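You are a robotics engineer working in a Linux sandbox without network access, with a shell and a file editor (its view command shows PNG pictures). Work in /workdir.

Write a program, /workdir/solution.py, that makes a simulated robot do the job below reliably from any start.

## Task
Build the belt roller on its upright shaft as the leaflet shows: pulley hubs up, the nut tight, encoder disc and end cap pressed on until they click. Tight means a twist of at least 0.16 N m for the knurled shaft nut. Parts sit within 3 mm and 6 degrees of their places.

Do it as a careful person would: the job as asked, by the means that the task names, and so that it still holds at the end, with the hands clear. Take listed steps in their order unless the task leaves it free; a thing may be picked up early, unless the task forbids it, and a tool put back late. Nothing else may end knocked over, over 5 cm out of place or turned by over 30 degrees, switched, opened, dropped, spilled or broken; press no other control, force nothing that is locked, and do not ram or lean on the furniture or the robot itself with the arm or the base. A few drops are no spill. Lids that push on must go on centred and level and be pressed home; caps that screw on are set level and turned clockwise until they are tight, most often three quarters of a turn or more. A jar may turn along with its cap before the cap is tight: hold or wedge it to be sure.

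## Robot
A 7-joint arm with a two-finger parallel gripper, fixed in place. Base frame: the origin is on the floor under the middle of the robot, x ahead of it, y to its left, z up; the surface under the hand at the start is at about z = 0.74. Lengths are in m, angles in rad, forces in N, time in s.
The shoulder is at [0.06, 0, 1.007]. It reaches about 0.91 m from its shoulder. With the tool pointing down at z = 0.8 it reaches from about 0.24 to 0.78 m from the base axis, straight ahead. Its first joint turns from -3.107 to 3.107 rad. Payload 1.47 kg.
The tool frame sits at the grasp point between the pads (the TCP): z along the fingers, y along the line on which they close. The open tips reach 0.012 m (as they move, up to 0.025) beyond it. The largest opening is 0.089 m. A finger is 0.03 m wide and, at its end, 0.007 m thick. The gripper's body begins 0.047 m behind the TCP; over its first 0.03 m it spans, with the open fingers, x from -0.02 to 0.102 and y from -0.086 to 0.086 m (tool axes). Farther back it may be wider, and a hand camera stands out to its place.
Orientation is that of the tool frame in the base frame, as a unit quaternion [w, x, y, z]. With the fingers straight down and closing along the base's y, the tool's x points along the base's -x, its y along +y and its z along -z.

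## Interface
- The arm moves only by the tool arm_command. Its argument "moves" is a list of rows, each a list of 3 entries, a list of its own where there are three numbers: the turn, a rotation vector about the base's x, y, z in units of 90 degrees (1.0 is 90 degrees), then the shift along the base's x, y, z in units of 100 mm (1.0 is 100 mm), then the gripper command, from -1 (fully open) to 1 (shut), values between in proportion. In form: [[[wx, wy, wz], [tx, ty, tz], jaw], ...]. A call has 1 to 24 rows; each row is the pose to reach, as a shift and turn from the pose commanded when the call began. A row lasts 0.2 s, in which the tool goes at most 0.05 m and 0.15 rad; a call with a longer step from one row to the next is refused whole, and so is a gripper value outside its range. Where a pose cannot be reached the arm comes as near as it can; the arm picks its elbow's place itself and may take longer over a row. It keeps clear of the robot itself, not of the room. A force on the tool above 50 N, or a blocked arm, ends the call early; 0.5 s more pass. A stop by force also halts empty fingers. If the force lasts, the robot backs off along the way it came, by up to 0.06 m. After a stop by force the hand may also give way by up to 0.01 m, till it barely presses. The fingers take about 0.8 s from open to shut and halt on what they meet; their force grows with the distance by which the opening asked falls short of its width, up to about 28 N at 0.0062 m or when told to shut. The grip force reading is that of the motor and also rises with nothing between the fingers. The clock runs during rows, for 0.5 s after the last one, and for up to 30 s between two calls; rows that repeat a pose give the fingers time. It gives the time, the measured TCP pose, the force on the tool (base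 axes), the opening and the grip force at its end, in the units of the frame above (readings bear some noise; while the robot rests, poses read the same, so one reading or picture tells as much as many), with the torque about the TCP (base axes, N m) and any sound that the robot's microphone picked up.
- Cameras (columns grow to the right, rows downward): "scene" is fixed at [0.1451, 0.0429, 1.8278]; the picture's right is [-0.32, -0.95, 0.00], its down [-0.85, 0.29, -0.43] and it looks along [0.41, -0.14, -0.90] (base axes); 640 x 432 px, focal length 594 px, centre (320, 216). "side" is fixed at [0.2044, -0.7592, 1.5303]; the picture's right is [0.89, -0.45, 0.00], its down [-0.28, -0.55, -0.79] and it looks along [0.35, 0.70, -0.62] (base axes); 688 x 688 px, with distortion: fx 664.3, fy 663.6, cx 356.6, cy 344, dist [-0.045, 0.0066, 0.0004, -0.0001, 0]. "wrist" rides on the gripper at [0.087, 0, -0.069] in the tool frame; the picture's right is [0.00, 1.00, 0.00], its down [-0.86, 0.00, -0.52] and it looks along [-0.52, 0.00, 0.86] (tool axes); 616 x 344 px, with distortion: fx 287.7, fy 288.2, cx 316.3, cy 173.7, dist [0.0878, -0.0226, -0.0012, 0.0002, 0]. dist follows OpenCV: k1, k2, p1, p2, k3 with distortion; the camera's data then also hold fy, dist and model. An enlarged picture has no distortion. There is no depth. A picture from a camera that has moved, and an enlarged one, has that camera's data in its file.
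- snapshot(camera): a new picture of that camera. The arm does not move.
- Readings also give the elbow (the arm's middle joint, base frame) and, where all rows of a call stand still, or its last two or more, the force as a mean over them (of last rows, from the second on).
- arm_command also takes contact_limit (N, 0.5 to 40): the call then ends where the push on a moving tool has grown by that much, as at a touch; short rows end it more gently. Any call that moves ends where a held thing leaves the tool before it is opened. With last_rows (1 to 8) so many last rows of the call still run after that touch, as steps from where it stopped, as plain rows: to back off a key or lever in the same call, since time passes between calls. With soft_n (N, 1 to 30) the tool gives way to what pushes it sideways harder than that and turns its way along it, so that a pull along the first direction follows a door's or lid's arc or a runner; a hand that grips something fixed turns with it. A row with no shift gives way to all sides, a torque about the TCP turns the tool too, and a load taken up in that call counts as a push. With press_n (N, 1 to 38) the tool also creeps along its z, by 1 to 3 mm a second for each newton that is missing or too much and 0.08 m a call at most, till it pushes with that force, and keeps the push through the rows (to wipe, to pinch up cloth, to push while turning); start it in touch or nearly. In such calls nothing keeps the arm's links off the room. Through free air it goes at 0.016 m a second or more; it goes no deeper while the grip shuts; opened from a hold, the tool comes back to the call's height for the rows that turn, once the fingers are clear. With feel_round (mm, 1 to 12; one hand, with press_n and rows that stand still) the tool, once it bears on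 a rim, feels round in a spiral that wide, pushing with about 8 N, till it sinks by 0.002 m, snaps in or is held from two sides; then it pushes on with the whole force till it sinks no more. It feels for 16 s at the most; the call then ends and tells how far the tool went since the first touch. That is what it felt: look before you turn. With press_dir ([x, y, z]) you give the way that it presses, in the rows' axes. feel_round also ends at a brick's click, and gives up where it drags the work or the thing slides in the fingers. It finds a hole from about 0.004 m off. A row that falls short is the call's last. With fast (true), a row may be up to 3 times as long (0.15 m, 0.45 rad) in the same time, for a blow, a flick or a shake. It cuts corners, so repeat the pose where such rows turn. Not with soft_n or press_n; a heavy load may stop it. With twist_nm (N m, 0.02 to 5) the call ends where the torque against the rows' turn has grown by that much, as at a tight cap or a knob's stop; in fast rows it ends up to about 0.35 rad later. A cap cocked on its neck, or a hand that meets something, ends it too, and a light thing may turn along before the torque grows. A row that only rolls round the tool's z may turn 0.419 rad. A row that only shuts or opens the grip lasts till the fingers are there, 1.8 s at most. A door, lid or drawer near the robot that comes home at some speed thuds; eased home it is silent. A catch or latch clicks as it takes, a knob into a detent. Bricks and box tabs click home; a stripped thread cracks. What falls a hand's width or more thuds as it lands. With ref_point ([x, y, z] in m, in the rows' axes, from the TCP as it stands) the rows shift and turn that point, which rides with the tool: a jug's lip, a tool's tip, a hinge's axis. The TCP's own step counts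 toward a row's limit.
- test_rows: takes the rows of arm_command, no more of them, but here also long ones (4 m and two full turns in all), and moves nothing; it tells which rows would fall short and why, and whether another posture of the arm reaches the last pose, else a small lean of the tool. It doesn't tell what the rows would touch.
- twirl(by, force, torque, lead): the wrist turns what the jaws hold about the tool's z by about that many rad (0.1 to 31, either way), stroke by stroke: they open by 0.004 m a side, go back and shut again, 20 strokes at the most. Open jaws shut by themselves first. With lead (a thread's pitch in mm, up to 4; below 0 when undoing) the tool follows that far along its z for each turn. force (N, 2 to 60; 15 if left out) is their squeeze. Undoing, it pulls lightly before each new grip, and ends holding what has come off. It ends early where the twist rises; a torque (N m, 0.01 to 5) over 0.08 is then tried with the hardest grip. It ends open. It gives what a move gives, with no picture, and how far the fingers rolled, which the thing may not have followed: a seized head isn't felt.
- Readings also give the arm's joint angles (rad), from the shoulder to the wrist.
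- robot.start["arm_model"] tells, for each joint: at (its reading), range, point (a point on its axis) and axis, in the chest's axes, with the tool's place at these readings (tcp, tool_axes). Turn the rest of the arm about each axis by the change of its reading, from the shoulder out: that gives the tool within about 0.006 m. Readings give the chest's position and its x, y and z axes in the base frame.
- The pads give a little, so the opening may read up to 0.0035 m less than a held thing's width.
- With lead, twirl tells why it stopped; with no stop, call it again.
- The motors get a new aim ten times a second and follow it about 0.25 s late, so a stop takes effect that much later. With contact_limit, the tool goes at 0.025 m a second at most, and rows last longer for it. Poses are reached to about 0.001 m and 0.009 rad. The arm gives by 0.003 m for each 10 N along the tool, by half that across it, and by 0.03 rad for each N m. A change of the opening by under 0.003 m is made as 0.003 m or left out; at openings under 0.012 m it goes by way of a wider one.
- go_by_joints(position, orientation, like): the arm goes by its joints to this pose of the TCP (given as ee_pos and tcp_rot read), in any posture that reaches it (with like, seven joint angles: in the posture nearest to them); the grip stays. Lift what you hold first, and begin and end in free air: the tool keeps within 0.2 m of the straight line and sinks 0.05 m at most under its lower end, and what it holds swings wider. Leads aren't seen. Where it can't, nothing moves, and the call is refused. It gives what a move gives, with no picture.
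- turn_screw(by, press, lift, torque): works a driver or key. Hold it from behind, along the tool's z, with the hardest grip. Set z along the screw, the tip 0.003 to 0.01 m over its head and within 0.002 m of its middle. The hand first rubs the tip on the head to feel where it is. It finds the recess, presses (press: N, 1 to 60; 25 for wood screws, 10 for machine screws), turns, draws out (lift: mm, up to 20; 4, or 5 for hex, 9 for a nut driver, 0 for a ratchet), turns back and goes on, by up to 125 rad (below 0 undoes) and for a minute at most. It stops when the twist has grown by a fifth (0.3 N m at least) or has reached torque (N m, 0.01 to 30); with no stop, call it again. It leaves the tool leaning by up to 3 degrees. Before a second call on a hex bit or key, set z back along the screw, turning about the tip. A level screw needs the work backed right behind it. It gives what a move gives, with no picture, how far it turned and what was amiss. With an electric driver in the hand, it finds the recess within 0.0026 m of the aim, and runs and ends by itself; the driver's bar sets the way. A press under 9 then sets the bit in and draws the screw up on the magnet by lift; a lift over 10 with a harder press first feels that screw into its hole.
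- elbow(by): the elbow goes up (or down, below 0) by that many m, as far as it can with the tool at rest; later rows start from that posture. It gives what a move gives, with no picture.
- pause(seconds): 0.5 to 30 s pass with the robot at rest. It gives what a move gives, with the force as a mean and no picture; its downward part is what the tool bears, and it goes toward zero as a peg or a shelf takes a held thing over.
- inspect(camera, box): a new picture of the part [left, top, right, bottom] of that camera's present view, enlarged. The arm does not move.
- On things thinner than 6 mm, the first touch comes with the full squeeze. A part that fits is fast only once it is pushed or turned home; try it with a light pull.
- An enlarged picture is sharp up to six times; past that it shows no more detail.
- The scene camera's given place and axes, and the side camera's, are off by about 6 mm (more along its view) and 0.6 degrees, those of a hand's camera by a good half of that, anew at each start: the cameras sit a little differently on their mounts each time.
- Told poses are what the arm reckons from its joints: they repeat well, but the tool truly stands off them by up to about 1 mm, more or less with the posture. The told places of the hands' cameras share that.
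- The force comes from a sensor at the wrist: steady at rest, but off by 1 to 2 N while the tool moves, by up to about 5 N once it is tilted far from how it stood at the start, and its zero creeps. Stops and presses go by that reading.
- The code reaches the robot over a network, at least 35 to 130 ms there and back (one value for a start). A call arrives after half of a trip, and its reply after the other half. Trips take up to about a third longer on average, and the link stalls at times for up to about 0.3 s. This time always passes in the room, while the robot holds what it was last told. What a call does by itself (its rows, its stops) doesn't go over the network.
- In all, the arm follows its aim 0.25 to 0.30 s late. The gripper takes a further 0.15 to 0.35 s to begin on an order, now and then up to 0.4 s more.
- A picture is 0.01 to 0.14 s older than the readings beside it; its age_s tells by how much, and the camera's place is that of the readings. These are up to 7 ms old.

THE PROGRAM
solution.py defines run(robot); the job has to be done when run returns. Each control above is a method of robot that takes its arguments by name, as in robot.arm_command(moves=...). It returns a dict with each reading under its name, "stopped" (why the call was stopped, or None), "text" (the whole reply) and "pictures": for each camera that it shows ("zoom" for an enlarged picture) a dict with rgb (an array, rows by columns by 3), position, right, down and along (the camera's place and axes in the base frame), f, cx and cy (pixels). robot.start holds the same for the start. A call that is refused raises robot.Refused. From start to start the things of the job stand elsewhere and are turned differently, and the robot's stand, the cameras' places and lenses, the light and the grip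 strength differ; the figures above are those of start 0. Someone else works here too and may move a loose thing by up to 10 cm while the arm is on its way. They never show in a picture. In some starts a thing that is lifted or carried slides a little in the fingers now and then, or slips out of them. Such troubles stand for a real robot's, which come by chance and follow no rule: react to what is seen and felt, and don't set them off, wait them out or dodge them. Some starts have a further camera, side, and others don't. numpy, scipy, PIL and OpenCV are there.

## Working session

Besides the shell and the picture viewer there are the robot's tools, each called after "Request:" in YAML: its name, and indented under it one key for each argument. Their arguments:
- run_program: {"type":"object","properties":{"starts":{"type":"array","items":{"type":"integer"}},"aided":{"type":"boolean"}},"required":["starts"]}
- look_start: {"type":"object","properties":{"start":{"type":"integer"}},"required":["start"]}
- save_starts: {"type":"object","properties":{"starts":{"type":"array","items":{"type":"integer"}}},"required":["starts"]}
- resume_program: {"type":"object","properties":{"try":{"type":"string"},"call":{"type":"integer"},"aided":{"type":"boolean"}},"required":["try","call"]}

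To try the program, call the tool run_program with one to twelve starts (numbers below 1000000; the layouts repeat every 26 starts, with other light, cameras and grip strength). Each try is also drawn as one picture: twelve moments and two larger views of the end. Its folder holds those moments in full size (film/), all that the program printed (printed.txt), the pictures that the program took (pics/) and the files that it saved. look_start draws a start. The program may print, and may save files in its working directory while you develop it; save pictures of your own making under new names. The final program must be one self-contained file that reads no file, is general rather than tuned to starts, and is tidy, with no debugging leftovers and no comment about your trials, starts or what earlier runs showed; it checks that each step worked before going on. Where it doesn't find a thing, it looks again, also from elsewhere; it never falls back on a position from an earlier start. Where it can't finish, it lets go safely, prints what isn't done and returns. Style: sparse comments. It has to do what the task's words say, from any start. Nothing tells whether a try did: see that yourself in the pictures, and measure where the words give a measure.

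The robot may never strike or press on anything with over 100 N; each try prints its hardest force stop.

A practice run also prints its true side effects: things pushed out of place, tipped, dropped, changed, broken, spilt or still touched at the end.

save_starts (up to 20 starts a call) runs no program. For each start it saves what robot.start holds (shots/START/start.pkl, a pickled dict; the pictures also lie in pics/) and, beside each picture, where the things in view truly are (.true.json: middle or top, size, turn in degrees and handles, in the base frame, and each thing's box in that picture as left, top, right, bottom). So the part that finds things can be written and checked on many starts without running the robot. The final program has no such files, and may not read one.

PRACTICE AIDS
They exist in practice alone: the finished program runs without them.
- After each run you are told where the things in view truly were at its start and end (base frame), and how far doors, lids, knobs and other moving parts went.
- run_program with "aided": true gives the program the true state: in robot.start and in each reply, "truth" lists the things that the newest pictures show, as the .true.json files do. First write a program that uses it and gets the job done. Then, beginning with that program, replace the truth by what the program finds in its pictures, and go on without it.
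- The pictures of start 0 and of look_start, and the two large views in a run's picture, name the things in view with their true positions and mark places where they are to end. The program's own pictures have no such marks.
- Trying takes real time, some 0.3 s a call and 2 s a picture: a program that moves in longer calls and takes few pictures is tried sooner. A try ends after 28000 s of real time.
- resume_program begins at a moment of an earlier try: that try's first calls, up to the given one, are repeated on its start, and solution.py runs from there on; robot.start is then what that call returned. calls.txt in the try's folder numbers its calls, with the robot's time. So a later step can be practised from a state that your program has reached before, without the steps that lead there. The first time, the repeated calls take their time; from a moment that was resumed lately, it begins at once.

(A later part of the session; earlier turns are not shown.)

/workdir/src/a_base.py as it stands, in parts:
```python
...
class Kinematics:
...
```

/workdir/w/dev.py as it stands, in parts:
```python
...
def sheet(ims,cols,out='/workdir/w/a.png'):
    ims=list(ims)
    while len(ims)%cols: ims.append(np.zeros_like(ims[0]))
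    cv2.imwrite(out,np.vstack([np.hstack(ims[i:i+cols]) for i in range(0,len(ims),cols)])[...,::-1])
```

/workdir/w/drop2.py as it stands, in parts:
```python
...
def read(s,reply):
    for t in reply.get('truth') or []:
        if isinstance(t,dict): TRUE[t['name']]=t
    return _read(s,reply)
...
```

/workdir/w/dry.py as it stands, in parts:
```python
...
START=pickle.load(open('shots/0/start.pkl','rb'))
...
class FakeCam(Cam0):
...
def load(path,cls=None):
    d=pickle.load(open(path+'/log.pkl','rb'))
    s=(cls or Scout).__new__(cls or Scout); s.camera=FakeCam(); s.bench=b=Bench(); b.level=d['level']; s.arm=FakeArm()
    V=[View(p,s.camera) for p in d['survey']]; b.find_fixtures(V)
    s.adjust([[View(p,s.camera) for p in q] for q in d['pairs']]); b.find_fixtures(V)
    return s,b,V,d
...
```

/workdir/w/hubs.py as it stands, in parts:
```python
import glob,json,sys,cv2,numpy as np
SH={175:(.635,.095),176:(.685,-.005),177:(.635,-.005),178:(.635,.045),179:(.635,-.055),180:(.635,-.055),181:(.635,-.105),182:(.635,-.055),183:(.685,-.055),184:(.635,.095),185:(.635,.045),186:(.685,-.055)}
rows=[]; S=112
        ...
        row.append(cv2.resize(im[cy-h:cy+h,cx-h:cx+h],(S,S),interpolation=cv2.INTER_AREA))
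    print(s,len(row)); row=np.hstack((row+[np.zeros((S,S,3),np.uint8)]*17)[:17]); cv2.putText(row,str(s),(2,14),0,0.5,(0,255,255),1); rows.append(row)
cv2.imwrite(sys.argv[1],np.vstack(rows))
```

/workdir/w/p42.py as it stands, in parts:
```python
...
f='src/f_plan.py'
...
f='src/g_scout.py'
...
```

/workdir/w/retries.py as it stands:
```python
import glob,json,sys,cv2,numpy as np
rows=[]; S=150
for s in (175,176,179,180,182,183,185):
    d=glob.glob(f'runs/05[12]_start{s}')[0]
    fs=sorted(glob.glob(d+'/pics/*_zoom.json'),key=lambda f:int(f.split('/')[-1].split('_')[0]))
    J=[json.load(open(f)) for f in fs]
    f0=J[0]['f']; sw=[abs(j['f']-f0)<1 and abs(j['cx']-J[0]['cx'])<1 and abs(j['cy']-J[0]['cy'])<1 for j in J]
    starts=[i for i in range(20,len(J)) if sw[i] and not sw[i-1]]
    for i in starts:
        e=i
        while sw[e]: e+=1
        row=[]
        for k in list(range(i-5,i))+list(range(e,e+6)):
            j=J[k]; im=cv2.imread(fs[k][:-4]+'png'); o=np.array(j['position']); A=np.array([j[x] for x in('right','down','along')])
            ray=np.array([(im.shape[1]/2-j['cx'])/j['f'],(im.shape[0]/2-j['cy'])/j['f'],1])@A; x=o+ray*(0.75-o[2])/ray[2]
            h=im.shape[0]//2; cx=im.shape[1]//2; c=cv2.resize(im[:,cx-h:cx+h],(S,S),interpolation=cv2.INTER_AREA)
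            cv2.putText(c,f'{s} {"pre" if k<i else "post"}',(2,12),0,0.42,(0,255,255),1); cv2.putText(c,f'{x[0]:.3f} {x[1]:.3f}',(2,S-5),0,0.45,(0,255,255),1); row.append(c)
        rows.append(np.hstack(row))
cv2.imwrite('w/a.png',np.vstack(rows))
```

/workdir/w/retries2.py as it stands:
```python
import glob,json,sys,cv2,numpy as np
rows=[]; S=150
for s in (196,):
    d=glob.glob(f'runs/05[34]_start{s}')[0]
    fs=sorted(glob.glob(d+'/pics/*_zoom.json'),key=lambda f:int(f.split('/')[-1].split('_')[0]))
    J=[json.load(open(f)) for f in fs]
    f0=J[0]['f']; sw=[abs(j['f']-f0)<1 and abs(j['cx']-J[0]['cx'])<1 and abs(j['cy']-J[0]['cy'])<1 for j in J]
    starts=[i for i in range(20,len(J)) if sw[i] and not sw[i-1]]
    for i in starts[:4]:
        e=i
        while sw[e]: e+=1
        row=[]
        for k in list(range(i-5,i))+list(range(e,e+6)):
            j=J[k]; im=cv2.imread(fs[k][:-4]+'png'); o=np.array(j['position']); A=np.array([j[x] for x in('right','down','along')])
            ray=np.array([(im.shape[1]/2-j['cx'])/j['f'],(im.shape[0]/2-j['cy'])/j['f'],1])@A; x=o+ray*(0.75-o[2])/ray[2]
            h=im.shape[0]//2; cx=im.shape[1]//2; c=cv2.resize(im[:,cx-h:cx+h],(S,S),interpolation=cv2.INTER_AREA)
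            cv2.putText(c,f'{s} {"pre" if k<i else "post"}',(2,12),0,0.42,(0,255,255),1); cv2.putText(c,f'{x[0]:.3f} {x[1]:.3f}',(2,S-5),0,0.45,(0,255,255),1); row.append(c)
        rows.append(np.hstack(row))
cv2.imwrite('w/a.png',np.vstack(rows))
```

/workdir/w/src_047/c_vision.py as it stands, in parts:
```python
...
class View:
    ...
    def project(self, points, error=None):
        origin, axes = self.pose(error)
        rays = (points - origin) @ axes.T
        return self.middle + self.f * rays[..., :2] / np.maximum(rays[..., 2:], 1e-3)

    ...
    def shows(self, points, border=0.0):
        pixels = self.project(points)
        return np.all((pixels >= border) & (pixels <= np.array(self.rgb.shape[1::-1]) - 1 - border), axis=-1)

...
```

View /workdir/w/a.png

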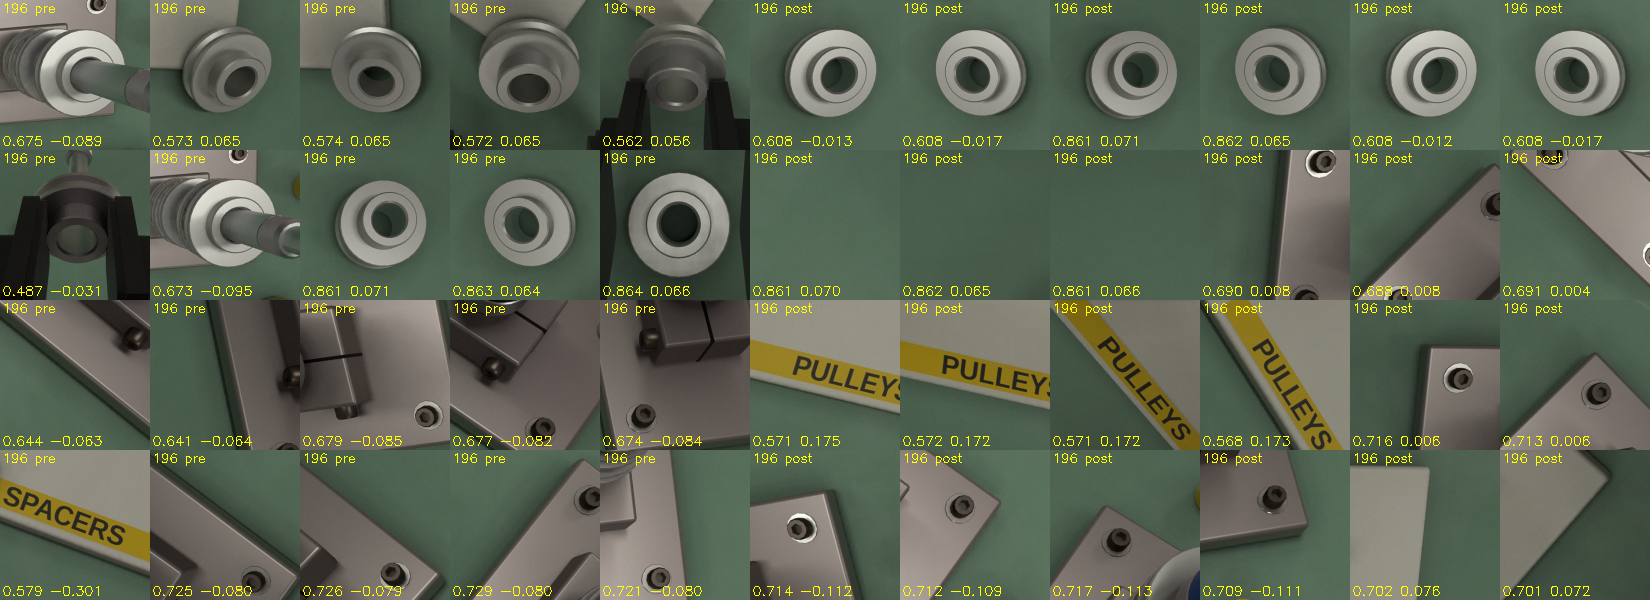

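```bash
cd /workdir && cat > w/t51.py <<'E'
exec(open('w/dry.py').read())
d='runs/054_start196'
fs=sorted(glob.glob(d+'/pics/*_zoom.json'),key=lambda f:int(f.split('/')[-1].split('_')[0]))
J=[json.load(open(f)) for f in fs]
sw=[abs(j['f']-J[0]['f'])<1 and abs(j['cx']-J[0]['cx'])<1 and abs(j['cy']-J[0]['cy'])<1 for j in J]
starts=[i for i in range(20,len(J)) if sw[i] and not sw[i-1]]
cam=FakeCam()
def V(k): return View(dict(J[k],rgb=cv2.imread(fs[k][:-4]+'png')[...,::-1].copy()),cam)
P=np.array([0.944,0.029,0.748])
if __name__=='__main__':
    ims=[]
    for i in starts[1:3]:
        for k in range(i,i+12):
            v=V(k)
            if v.shows(P,0):
                im=v.rgb.copy(); cv2.circle(im,tuple(int(x) for x in v.project(P)),26,(255,0,255),1); ims.append(im); print(k,v.project(P),im.shape)
    sheet(ims[:4],2)
    M=Kinematics(START); print(M.points,M.tcp,M.rest)
E
OMP_NUM_THREADS=1 python w/t51.py
```

```text
142 [441.0155  10.1942] (346, 616, 3)
147 [170.2229  12.3823] (346, 616, 3)
[[ 0.06   -0.      1.007 ]
 [ 0.06   -0.      1.007 ]
 [ 0.0298 -0.0268  1.2972]
 [ 0.0682  0.0082  1.3044]
 [ 0.2943  0.2142  1.4769]
 [ 0.2943  0.2142  1.4769]
 [ 0.3506  0.2654  1.3799]] [0.3507 0.2654 1.2301] [ 0.7255 -0.1384  0.0127  1.4184  0.0018  1.8612 -2.4033]
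```

View /workdir/w/a.png

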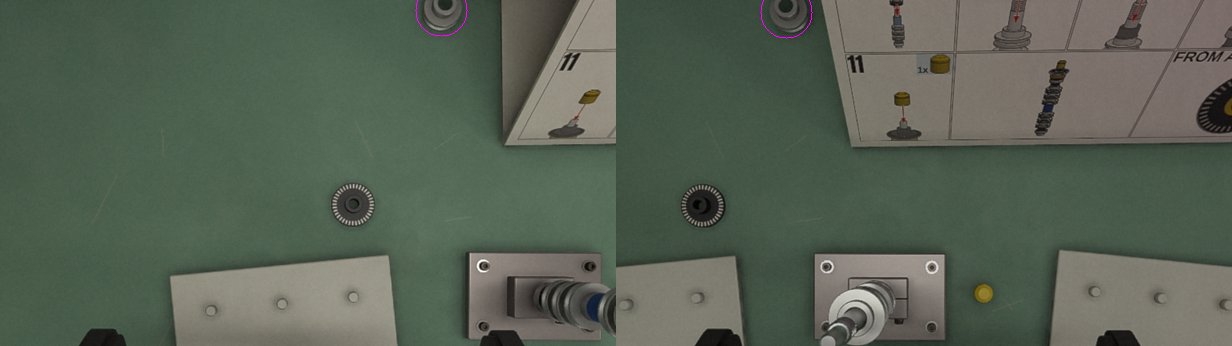

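```bash
cd /workdir && python - <<'E'
s=open('w/hubs.py').read().replace("186:(.685,-.055)}","186:(.685,-.055),187:(.635,.095),188:(.635,-.105),189:(.635,.095),190:(.635,-.055),191:(.685,-.055),192:(.635,.045),193:(.635,.045),194:(.635,-.005),195:(.635,.045),197:(.635,.095),198:(.635,-.005),199:(.685,.045),200:(.635,.195)}").replace("05[12]_","05[1-4]_").replace("S=112","S=100").replace("*17)[:17]","*18)[:18]")
open('w/hubs.py','w').write(s)
s=open('w/retries.py').read().replace("(175,176,179,180,182,183,185)","(187,191)").replace("05[12]_","05[34]_").replace("S=150","S=120")
open('w/retries2.py','w').write(s)
E
python w/hubs.py w/hubs1.png 187 188 189 190 191 192 193 194 195 197 198 199 200 | tr '\n' ';'; python w/retries2.py; echo; grep -h -i -E "torque grew|twist" runs/044_start15[245]/printed.txt | cut -c1-330 | head -8; cmp solution.py runs/054_start200/solution.py && cmp solution.py runs/051_start175/solution.py && echo same file; grep -n -E "open\(|pickle|truth|imwrite" solution.py; grep -c "#" solution.py
```

```text
187 15;188 15;189 15;190 16;191 17;192 18;193 16;194 15;195 15;197 15;198 15;199 15;200 17;
same file
3
```

View /workdir/w/hubs1.png

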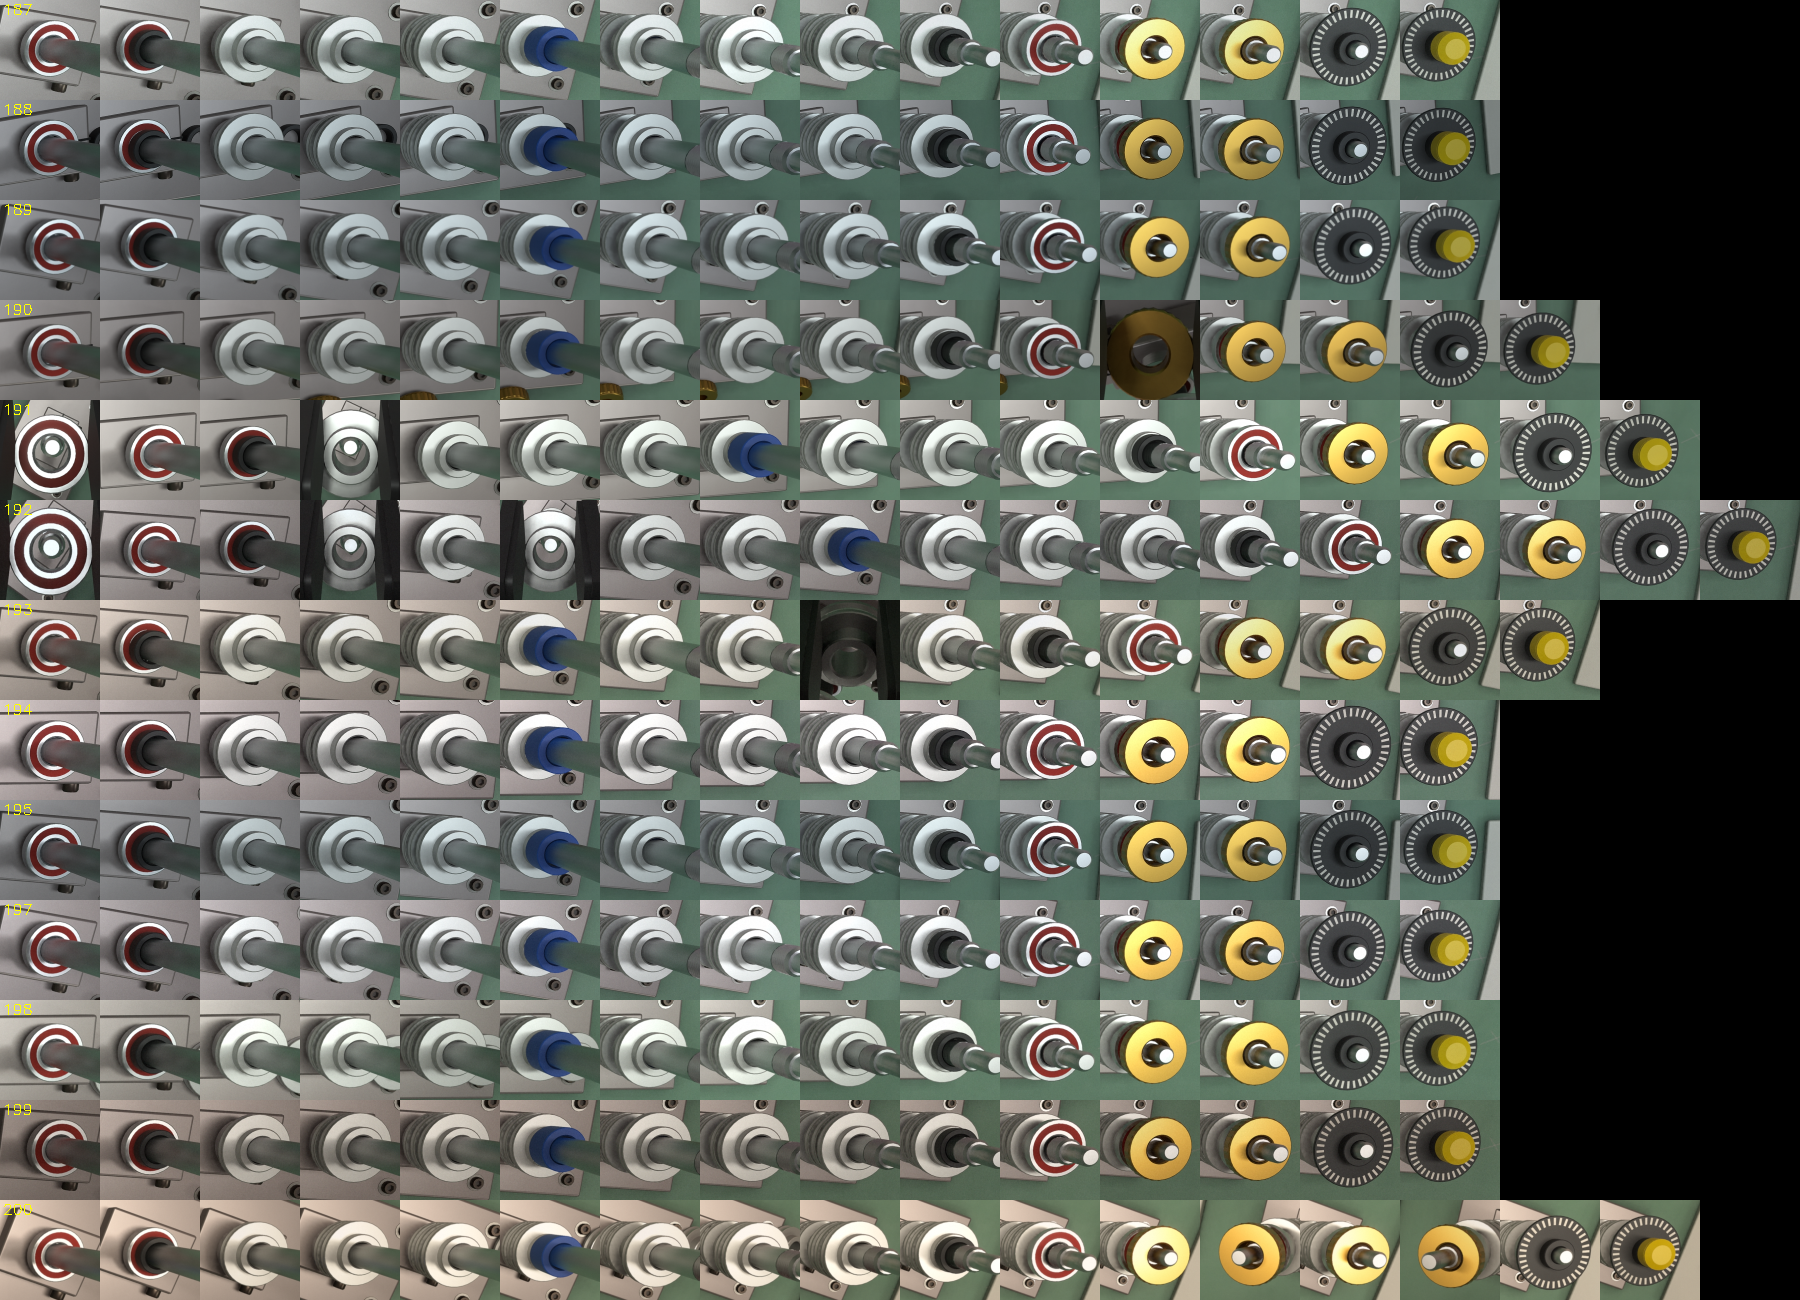

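View /workdir/w/a.png

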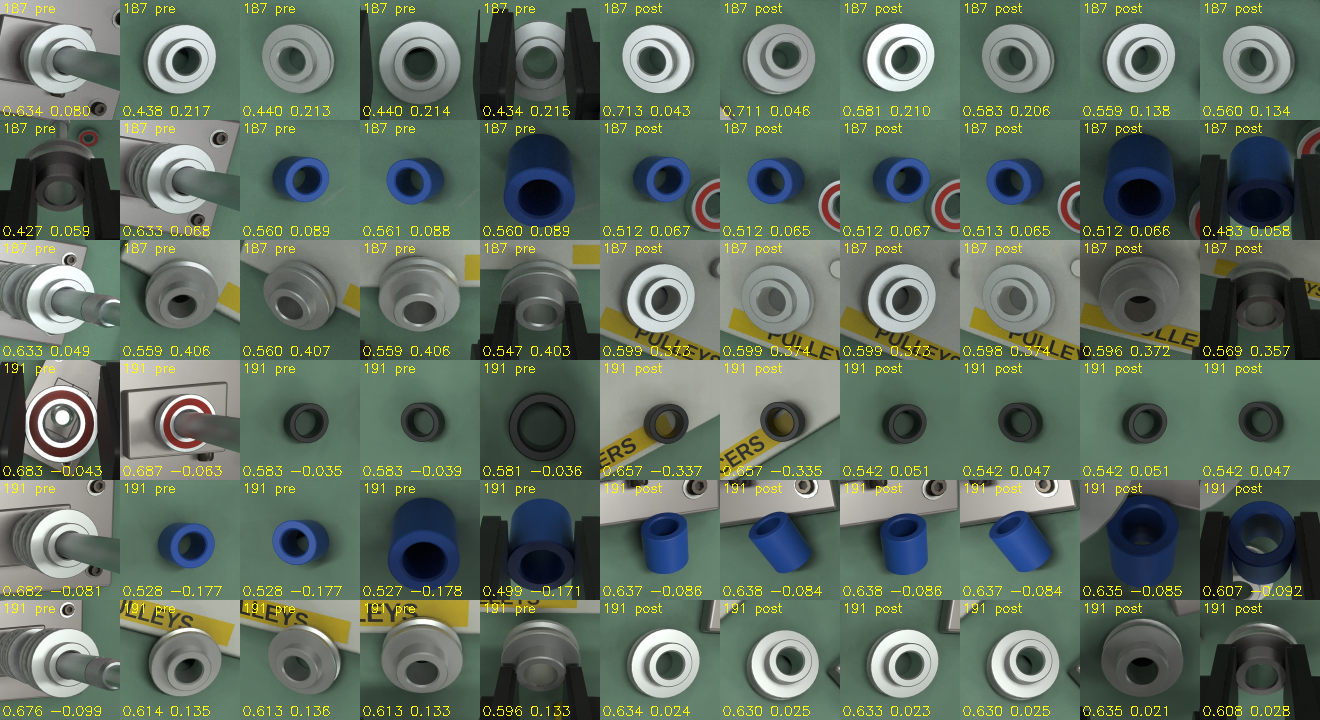

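```bash
cd /workdir && ls runs/044_start152; for s in 150 152 154 155 165 167; do grep -r -h -I -E "torque grew" runs/044_start$s --include=* 2>/dev/null | tail -1 | cut -c1-420; done; grep -h -c "left the tool" runs/05[1-4]_*/printed.txt | tr '\n' ' '; echo; grep -h "Trying again" runs/05[1-4]_*/printed.txt | sed 's/row [0-9]*/row N/' | sort | uniq -c
```

```text
calls.txt
film
film.png
log.pkl
pics
printed.txt
solution.py
trace.txt
[615 1021s]     arm_command {'twist_nm': 0.22} [ 0.6843 -0.005   0.9595] F [0.4 0.4 0.5] open 0.0288 M [-0.01, 0.03, -0.28] stopped in row 2: the torque grew by the amount asked; the commanded p
[640 1079s]     arm_command {'twist_nm': 0.22} [0.635 0.045 0.959] F [-0.5  0.1 -0.6] open 0.0288 M [0.05, -0.05, -0.26] stopped in row 2: the torque grew by the amount asked; the commanded p
[563 977s]     arm_command {'twist_nm': 0.22} [ 0.6344 -0.0554  0.9581] F [-0.5  0.8 -0.6] open 0.0292 M [-0.12, -0.06, -0.09] stopped in row 2: the torque grew by the amount asked; the commanded p
[695 1241s]     arm_command {'twist_nm': 0.22} [ 0.6342 -0.1056  0.9589] F [ 0.9  1.1 -0.7] open 0.0288 M [-0.13, 0.16, -0.3] stopped in row 2: the torque grew by the amount asked; the commanded p
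[568 971s]     arm_command {'twist_nm': 0.22} [ 0.6852 -0.0539  0.9585] F [0.5 0.7 0.1] open 0.0287 M [-0.04, 0.06, -0.27] stopped in row 2: the torque grew by the amount asked; the commanded p
[555 945s]     arm_command {'twist_nm': 0.22} [0.6357 0.0447 0.9585] F [ 1.2  0.4 -0.6] open 0.0288 M [-0.04, 0.12, -0.3] stopped in row 2: the torque grew by the amount asked; the commanded p
2 1 0 0 0 0 0 0 0 0 0 0 2 1 0 0 2 1 0 1 0 1 2 0 0 1 
      9 Trying again: no pulley is in sight that the fingers can get at
     14 Trying again: stopped in row N: the held thing left the tool; the commanded pose is now the measured one
      1 Trying again: the encoder disc is not where it was seen
      3 Trying again: the fingers did not shut on the long spacer as planned
      2 Trying again: the fingers did not shut on the pulley as planned
      1 Trying again: the fingers did not shut on the short spacer as planned
      1 Trying again: the nut has moved
```

```bash
cd /workdir && cat w/log.py | head -40; for s in 154 152; do grep -B5 -A2 "twist_nm" runs/044_start$s/trace.txt | cut -c1-420; echo; done; echo ---; grep -h "twist_nm" runs/0[34]*/trace.txt | grep -o "M \[[^]]*\]" | awk '{print $4}' | tr -d ']' | sort -n | tr '\n' ' '
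```

```text
import pickle,time,traceback
np.set_printoptions(precision=4,suppress=True,linewidth=200,legacy='1.25')
LOG={'close':[],'hand':[],'sight':[],'surveys':[]}
def pack(v): return dict(rgb=v.rgb,f=v.f,cx=v.middle[0]+.5,cy=v.middle[1]+.5,position=v.told_origin,right=v.told_axes[0],down=v.told_axes[1],along=v.told_axes[2])
OUT=open('trace.txt','w'); J=[None]; N=[0]
def say(*a): print(f'[{N[0]} {J[0].arm.reply["t"]:.0f}s]',*a,file=OUT,flush=True)
def mm(v): return (np.array(v)*1000).round(1)
def lean_of(h): return round(np.degrees(np.arctan2(h.axis[0],-h.axis[2])),1)
def wrap(cls,name,after):
    f=getattr(cls,name)
    def g(s,*a,**k):
        try: r=f(s,*a,**k)
        except Trouble as e: say('TROUBLE in',name,e); raise
        after(s,r,*a,**k); return r
    setattr(cls,name,g)
TOLD=[]
class Counted:
    def __init__(s,r): s.r=r
    def __getattr__(s,n):
        f=getattr(s.r,n)
        if n in('start','Refused'): return f
        def g(**k):
            N[0]+=1; r=f(**k)
            if J[0] is not None:
                h=[l for l in r['text'].splitlines() if l.startswith('heard') or 'leant' in l or 'hardest press' in l and l not in TOLD and not TOLD.append(l)]
                opts={a:b for a,b in k.items() if a not in('moves','box','position','orientation','like','camera')}
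                if r.get('stopped') or h or 'press_n' in k or 'twist_nm' in k or n in('twirl','elbow') or INSIDE and n=='arm_command' and J[0].held: say('   ',n,opts,np.array(r['ee_pos']),*([mm((J[0].bench.tip-r['ee_pos']-J[0].arm.rot@J[0].held.p)[:2])] if J[0].held else []),*([np.round(r['joint angles'],1)] if n=='elbow' else []),'F',np.round(r.get('mean force',r['wrist_force']),1),'open',r['opening'],*(['M',r['moment']] if 'twist_nm' in k else []),(r.get('stopped') or '')[:70],*h)
            return r
        return g
LAST=[None]; SEEN=[]; SIGHT=[None]
wrap(Camera,'window',lambda s,r,box: (LAST.__setitem__(0,r),SEEN.append(r)))
def rise(s):
    part,v,seen=SIGHT[0]; ray=seen.p-v.origin
    return v.origin[2]+(part.p-v.origin)[:2]@ray[:2]/(ray[:2]@ray[:2])*ray[2]-part.p[2]
wrap(Arm,'settle',lambda s,r,g,pt=(0,0,0): say('  settled',mm(g-s.p-s.rot@pt)))
wrap(Scout,'sweep',lambda s,r,cols,sh=None: (len(LOG['surveys'])<14 and LOG['surveys'].append((len(s.bench.stack),[pack(v) for v in r]))) if len(cols)==4 else LOG.__setitem__('survey',(LOG['survey'] if cols[0]>0.2 else [])+[pack(v) for v in r]))
wrap(Scout,'adjust',lambda s,r,pairs: (LOG.update(pairs=[[pack(v) for v in p] for p in pairs],level=s.bench.level,error=s.camera.error),say('calibrated',mm(s.camera.error),s.bench.tip,s.bench.level)))
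wrap(Scout,'survey',lambda s,r,*v: say('parts',len(s.bench.parts),'of',len(s.bench.wanted()),[(p.kind.name,p.p.round(3).tolist(),round(p.score,2),round(degrees_between(p.axis,UP))) for p in s.bench.parts if p.score<0.36 or p.axis[2]<0.9]))
[549 801s]   on shaft nut 1.1
[555 808s]   settled [ 0.5 -0.2  0.3]
[557 812s]     twirl {'by': 31, 'force': 15, 'torque': 0.22, 'lead': 1.75} [ 0.6351 -0.0553  0.9547] F [-0.3  0.3 -0.5] open 0.044 
[559 879s]     twirl {'by': 31, 'force': 15, 'torque': 0.22, 'lead': 1.75} [ 0.6345 -0.0555  0.9543] F [-0.3  0.4 -0.6] open 0.044 
[561 942s]     twirl {'by': 31, 'force': 15, 'torque': 0.22, 'lead': 1.75} [ 0.6344 -0.0555  0.9581] F [-0.5  0.7 -0.6] open 0.0444 the twist at the wrist rose to the torque asked for
[563 977s]     arm_command {'twist_nm': 0.22} [ 0.6344 -0.0554  0.9581] F [-0.5  0.8 -0.6] open 0.0292 M [-0.12, -0.06, -0.09] stopped in row 2: the torque grew by the amount asked; the commanded p
[569 985s]   sight 0.38 [-0.  -0.2  0. ]
[569 985s]   on shaft nut 0.4

[626 902s]   on shaft nut 0.6
[632 910s]   settled [-0.7  0.4 -0.5]
[634 912s]     twirl {'by': 31, 'force': 15, 'torque': 0.22, 'lead': 1.75} [0.6356 0.0451 0.9544] F [-0.2 -0.5 -0.4] open 0.0444 
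[636 980s]     twirl {'by': 31, 'force': 15, 'torque': 0.22, 'lead': 1.75} [0.6353 0.0452 0.9548] F [-0.4 -0.4 -0.7] open 0.044 
[638 1043s]     twirl {'by': 31, 'force': 15, 'torque': 0.22, 'lead': 1.75} [0.635  0.0449 0.959 ] F [-0.4  0.1 -0.3] open 0.0444 the twist at the wrist rose to the torque asked for
[640 1079s]     arm_command {'twist_nm': 0.22} [0.635 0.045 0.959] F [-0.5  0.1 -0.6] open 0.0288 M [0.05, -0.05, -0.26] stopped in row 2: the torque grew by the amount asked; the commanded p
[646 1087s]   sight 0.38 [-0. -0.  0.]
[646 1087s]   on shaft nut 0.0

---
-0.31 -0.3 -0.3 -0.3 -0.29 -0.29 -0.29 -0.29 -0.28 -0.28 -0.28 -0.28 -0.28 -0.28 -0.27 -0.27 -0.27 -0.27 -0.26 -0.26 -0.26 -0.26 -0.26 -0.26 -0.25 -0.25 -0.24 -0.24 -0.21 -0.09 -0.06 
```

```bash
cd /workdir && cmp solution.py w/final_051.py && grep -A3 twirl runs/044_start154/calls.txt | tail -5; grep -l 'twist_nm.*-0.06\] stopped' runs/0[34]*/trace.txt; cat > solution.py <<'E'
def run(robot):
    def show(name, r):
        print(name, "moment", r["moment"], "opening", r["opening"], "rot", r["tcp_rot"], r["stopped"])
    show("open", robot.pause(seconds=1))
    show("shut", robot.arm_command(moves=[[[0, 0, 0], [0, 0, 0], 1]]))
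    show("rest", robot.pause(seconds=1))
    show("twist", robot.arm_command(moves=[[[0, 0, -0.0637 * k], [0, 0, 0], 1] for k in (1, 2, 3)], twist_nm=0.22))
    show("rest", robot.pause(seconds=1))
    show("open", robot.arm_command(moves=[[[0, 0, 0], [0, 0, 0], 0.05]]))
    show("rest", robot.pause(seconds=1))
E
```

```text
560 941.5 s arm_command
561 975.3 s twirl
562 976.8 s arm_command
563 977.8 s arm_command
564 979.0 s arm_command
runs/030_start136/trace.txt
```

Request:
resume_program:
  try: "044_start154"
  call: 561

```text
start 154: the program ran to its end; ended at 986 s after 7 calls; force stops 0; side effects: none; picture: runs/055_start154/film.png
truly, at the start (base frame, m): ball bearing middle [0.652, 0.022, 0.744], turned -40.0 degrees; short spacer middle [0.586, 0.018, 0.745], turned -3.0 degrees; belt pulley middle [0.783, 0.211, 0.748], turned 126.0 degrees; belt pulley middle [0.789, 0.053, 0.748], turned 154.0 degrees; belt pulley middle [0.464, -0.059, 0.748], turned 169.0 degrees; long spacer middle [0.515, -0.291, 0.751], turned 14.0 degrees; belt pulley middle [0.589, 0.311, 0.748], turned -133.0 degrees; belt pulley middle [0.476, 0.072, 0.748], turned 87.0 degrees; belt pulley middle [0.525, -0.04, 0.748], turned 40.0 degrees; short spacer middle [0.728, -0.025, 0.745], turned 84.0 degrees; ball bearing middle [0.535, -0.446, 0.744], turned -38.0 degrees; knurled shaft nut middle [0.554, -0.137, 0.746], turned -115.0 degrees; encoder disc middle [0.484, -0.15, 0.746], turned 159.0 degrees; shaft end cap middle [0.7, -0.447, 0.747], turned 6.0 degrees
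truly, at the end (base frame, m): ball bearing middle [0.635, -0.055, 0.923], turned -16.0 degrees; short spacer middle [0.635, -0.055, 0.787], turned -18.0 degrees; belt pulley middle [0.635, -0.055, 0.816], turned 5.0 degrees; belt pulley middle [0.635, -0.055, 0.901], turned 134.0 degrees; belt pulley middle [0.635, -0.055, 0.885], turned -178.0 degrees; long spacer middle [0.635, -0.055, 0.85], turned 50.0 degrees; belt pulley middle [0.635, -0.055, 0.831], turned 174.0 degrees; belt pulley middle [0.635, -0.055, 0.869], turned 74.0 degrees; belt pulley middle [0.635, -0.055, 0.8], turned 12.0 degrees; short spacer middle [0.635, -0.055, 0.914], turned 78.0 degrees; ball bearing middle [0.635, -0.055, 0.778], turned -26.0 degrees; knurled shaft nut middle [0.635, -0.055, 0.935], turned -106.0 degrees; encoder disc middle [0.484, -0.15, 0.746], turned 159.0 degrees; shaft end cap middle [0.7, -0.447, 0.747], turned 6.0 degrees; spacer board middle [0.645, -0.265, 0.747], turned -90.0 degrees; pulley board middle [0.645, 0.16, 0.747], turned -90.0 degrees
open moment [-0.12, -0.08, -0.01] opening 0.0444 rot [-0.002, 1.0, -0.009, 0.002] None
shut moment [-0.12, -0.09, -0.01] opening 0.0287 rot [-0.002, 1.0, -0.009, 0.002] None
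rest moment [-0.12, -0.09, -0.01] opening 0.0287 rot [-0.002, 1.0, -0.009, 0.002] None
twist moment [-0.13, -0.07, -0.12] opening 0.0287 rot [-0.002, 1.0, -0.016, 0.002] stopped in row 2: the torque grew by the amount asked; the commanded pose is now the measured one
rest moment [-0.12, -0.04, -0.12] opening 0.0287 rot [-0.002, 1.0, -0.015, 0.002] None
open moment [-0.11, -0.07, -0.01] opening 0.0423 rot [-0.002, 1.0, -0.015, 0.002] None
rest moment [-0.1, -0.06, -0.01] opening 0.0423 rot [-0.002, 1.0, -0.015, 0.002] None
```

```bash
cd /workdir && cat > solution.py <<'E'
import numpy as np
def run(robot):
    def show(name, r):
        w, x, y, z = r["tcp_rot"]
        print(name, r["moment"][2], round(2 * np.arctan2(y, x), 3), r["stopped"] or "", end="; ")
        return r["moment"][2]
    show("shut", robot.arm_command(moves=[[[0, 0, 0], [0, 0, 0], 1]]))
    for _ in range(10):
        if show("cw", robot.arm_command(moves=[[[0, 0, -0.003], [0, 0, 0], 1]] * 2)) < -0.2:
            break
    print()
    for _ in range(22):
        show("ccw", robot.arm_command(moves=[[[0, 0, 0.005], [0, 0, 0], 1]] * 2))
    robot.arm_command(moves=[[[0, 0, 0], [0, 0, 0], 0.05]])
E
```

```text
(no output)
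```

Request:
resume_program:
  try: "044_start154"
  call: 561

```text
start 154: the program ran to its end; ended at 1012 s after 34 calls; force stops 0; side effects: none; picture: runs/056_start154/film.png
truly, at the start (base frame, m): ball bearing middle [0.652, 0.022, 0.744], turned -40.0 degrees; short spacer middle [0.586, 0.018, 0.745], turned -3.0 degrees; belt pulley middle [0.783, 0.211, 0.748], turned 126.0 degrees; belt pulley middle [0.789, 0.053, 0.748], turned 154.0 degrees; belt pulley middle [0.464, -0.059, 0.748], turned 169.0 degrees; long spacer middle [0.515, -0.291, 0.751], turned 14.0 degrees; belt pulley middle [0.589, 0.311, 0.748], turned -133.0 degrees; belt pulley middle [0.476, 0.072, 0.748], turned 87.0 degrees; belt pulley middle [0.525, -0.04, 0.748], turned 40.0 degrees; short spacer middle [0.728, -0.025, 0.745], turned 84.0 degrees; ball bearing middle [0.535, -0.446, 0.744], turned -38.0 degrees; knurled shaft nut middle [0.554, -0.137, 0.746], turned -115.0 degrees; encoder disc middle [0.484, -0.15, 0.746], turned 159.0 degrees; shaft end cap middle [0.7, -0.447, 0.747], turned 6.0 degrees
truly, at the end (base frame, m): ball bearing middle [0.635, -0.055, 0.923], turned -16.0 degrees; belt pulley middle [0.635, -0.055, 0.816], turned 5.0 degrees; belt pulley middle [0.635, -0.055, 0.901], turned 134.0 degrees; belt pulley middle [0.635, -0.055, 0.885], turned -178.0 degrees; long spacer middle [0.635, -0.055, 0.85], turned 50.0 degrees; belt pulley middle [0.635, -0.055, 0.831], turned 174.0 degrees; belt pulley middle [0.635, -0.055, 0.869], turned 74.0 degrees; belt pulley middle [0.635, -0.055, 0.8], turned 12.0 degrees; short spacer middle [0.635, -0.055, 0.914], turned 78.0 degrees; ball bearing middle [0.635,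 -0.055, 0.778], turned -26.0 degrees; knurled shaft nut middle [0.635, -0.055, 0.935], turned -100.0 degrees; encoder disc middle [0.484, -0.15, 0.746], turned 159.0 degrees; shaft end cap middle [0.7, -0.447, 0.747], turned 6.0 degrees; spacer board middle [0.645, -0.265, 0.747], turned -90.0 degrees; pulley board middle [0.645, 0.16, 0.747], turned -90.0 degrees; leaflet middle [0.869, -0.247, 0.873], turned -88.0 degrees
shut -0.01 -0.018 ; cw -0.01 -0.018 ; cw 0.23 -0.02 ; cw 0.26 -0.022 ; cw 0.28 -0.03 ; cw 0.28 -0.03 ; cw 0.31 -0.036 ; cw 0.3 -0.038 ; cw 0.34 -0.046 ; cw 0.3 -0.048 ; cw 0.36 -0.052 ; 
ccw 0.04 -0.052 ; ccw 0.03 -0.052 ; ccw -0.19 -0.046 ; ccw -0.21 -0.038 ; ccw -0.25 -0.028 ; ccw -0.25 -0.028 ; ccw -0.28 -0.02 ; ccw -0.28 -0.01 ; ccw -0.3 0.0 ; ccw -0.3 0.008 ; ccw -0.3 0.018 ; ccw -0.28 0.018 ; ccw -0.27 0.028 ; ccw -0.31 0.036 ; ccw -0.29 0.046 ; ccw -0.29 0.054 ; ccw -0.3 0.064 ; ccw -0.27 0.064 ; ccw -0.31 0.074 ; ccw -0.27 0.082 ; ccw -0.29 0.092 ; ccw -0.29 0.102 ;
```

```bash
cd /workdir && cp w/final_051.py solution.py && for d in runs/05[1-4]_*; do cmp solution.py $d/solution.py || echo DIFF $d; done; ls -d runs/05[1-4]_* | wc -l; python -c "import solution; print(callable(solution.run))"; grep -l "is built" runs/05[1-4]_*/printed.txt | wc -l; wc -l solution.py; grep -n "#" solution.py | cut -c1-150
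```

```text
26
True
25
1659 solution.py
546:WALL_SLOPES = np.where(np.abs(np.arange(MAP_SIZE[1]) * MM + MAP_CORNER[1]) < 0.5, 1.9, 1000)  # The leaflet leans back.
745:        least = 0.06 * (abs(part.axis[2]) > 0.3) if kind is BEARING else 0.35  # A bearing's faces alone are red.
862:# From the wrist, along the forearm's axis and the wrist's: the forearm bulges to one side.
```

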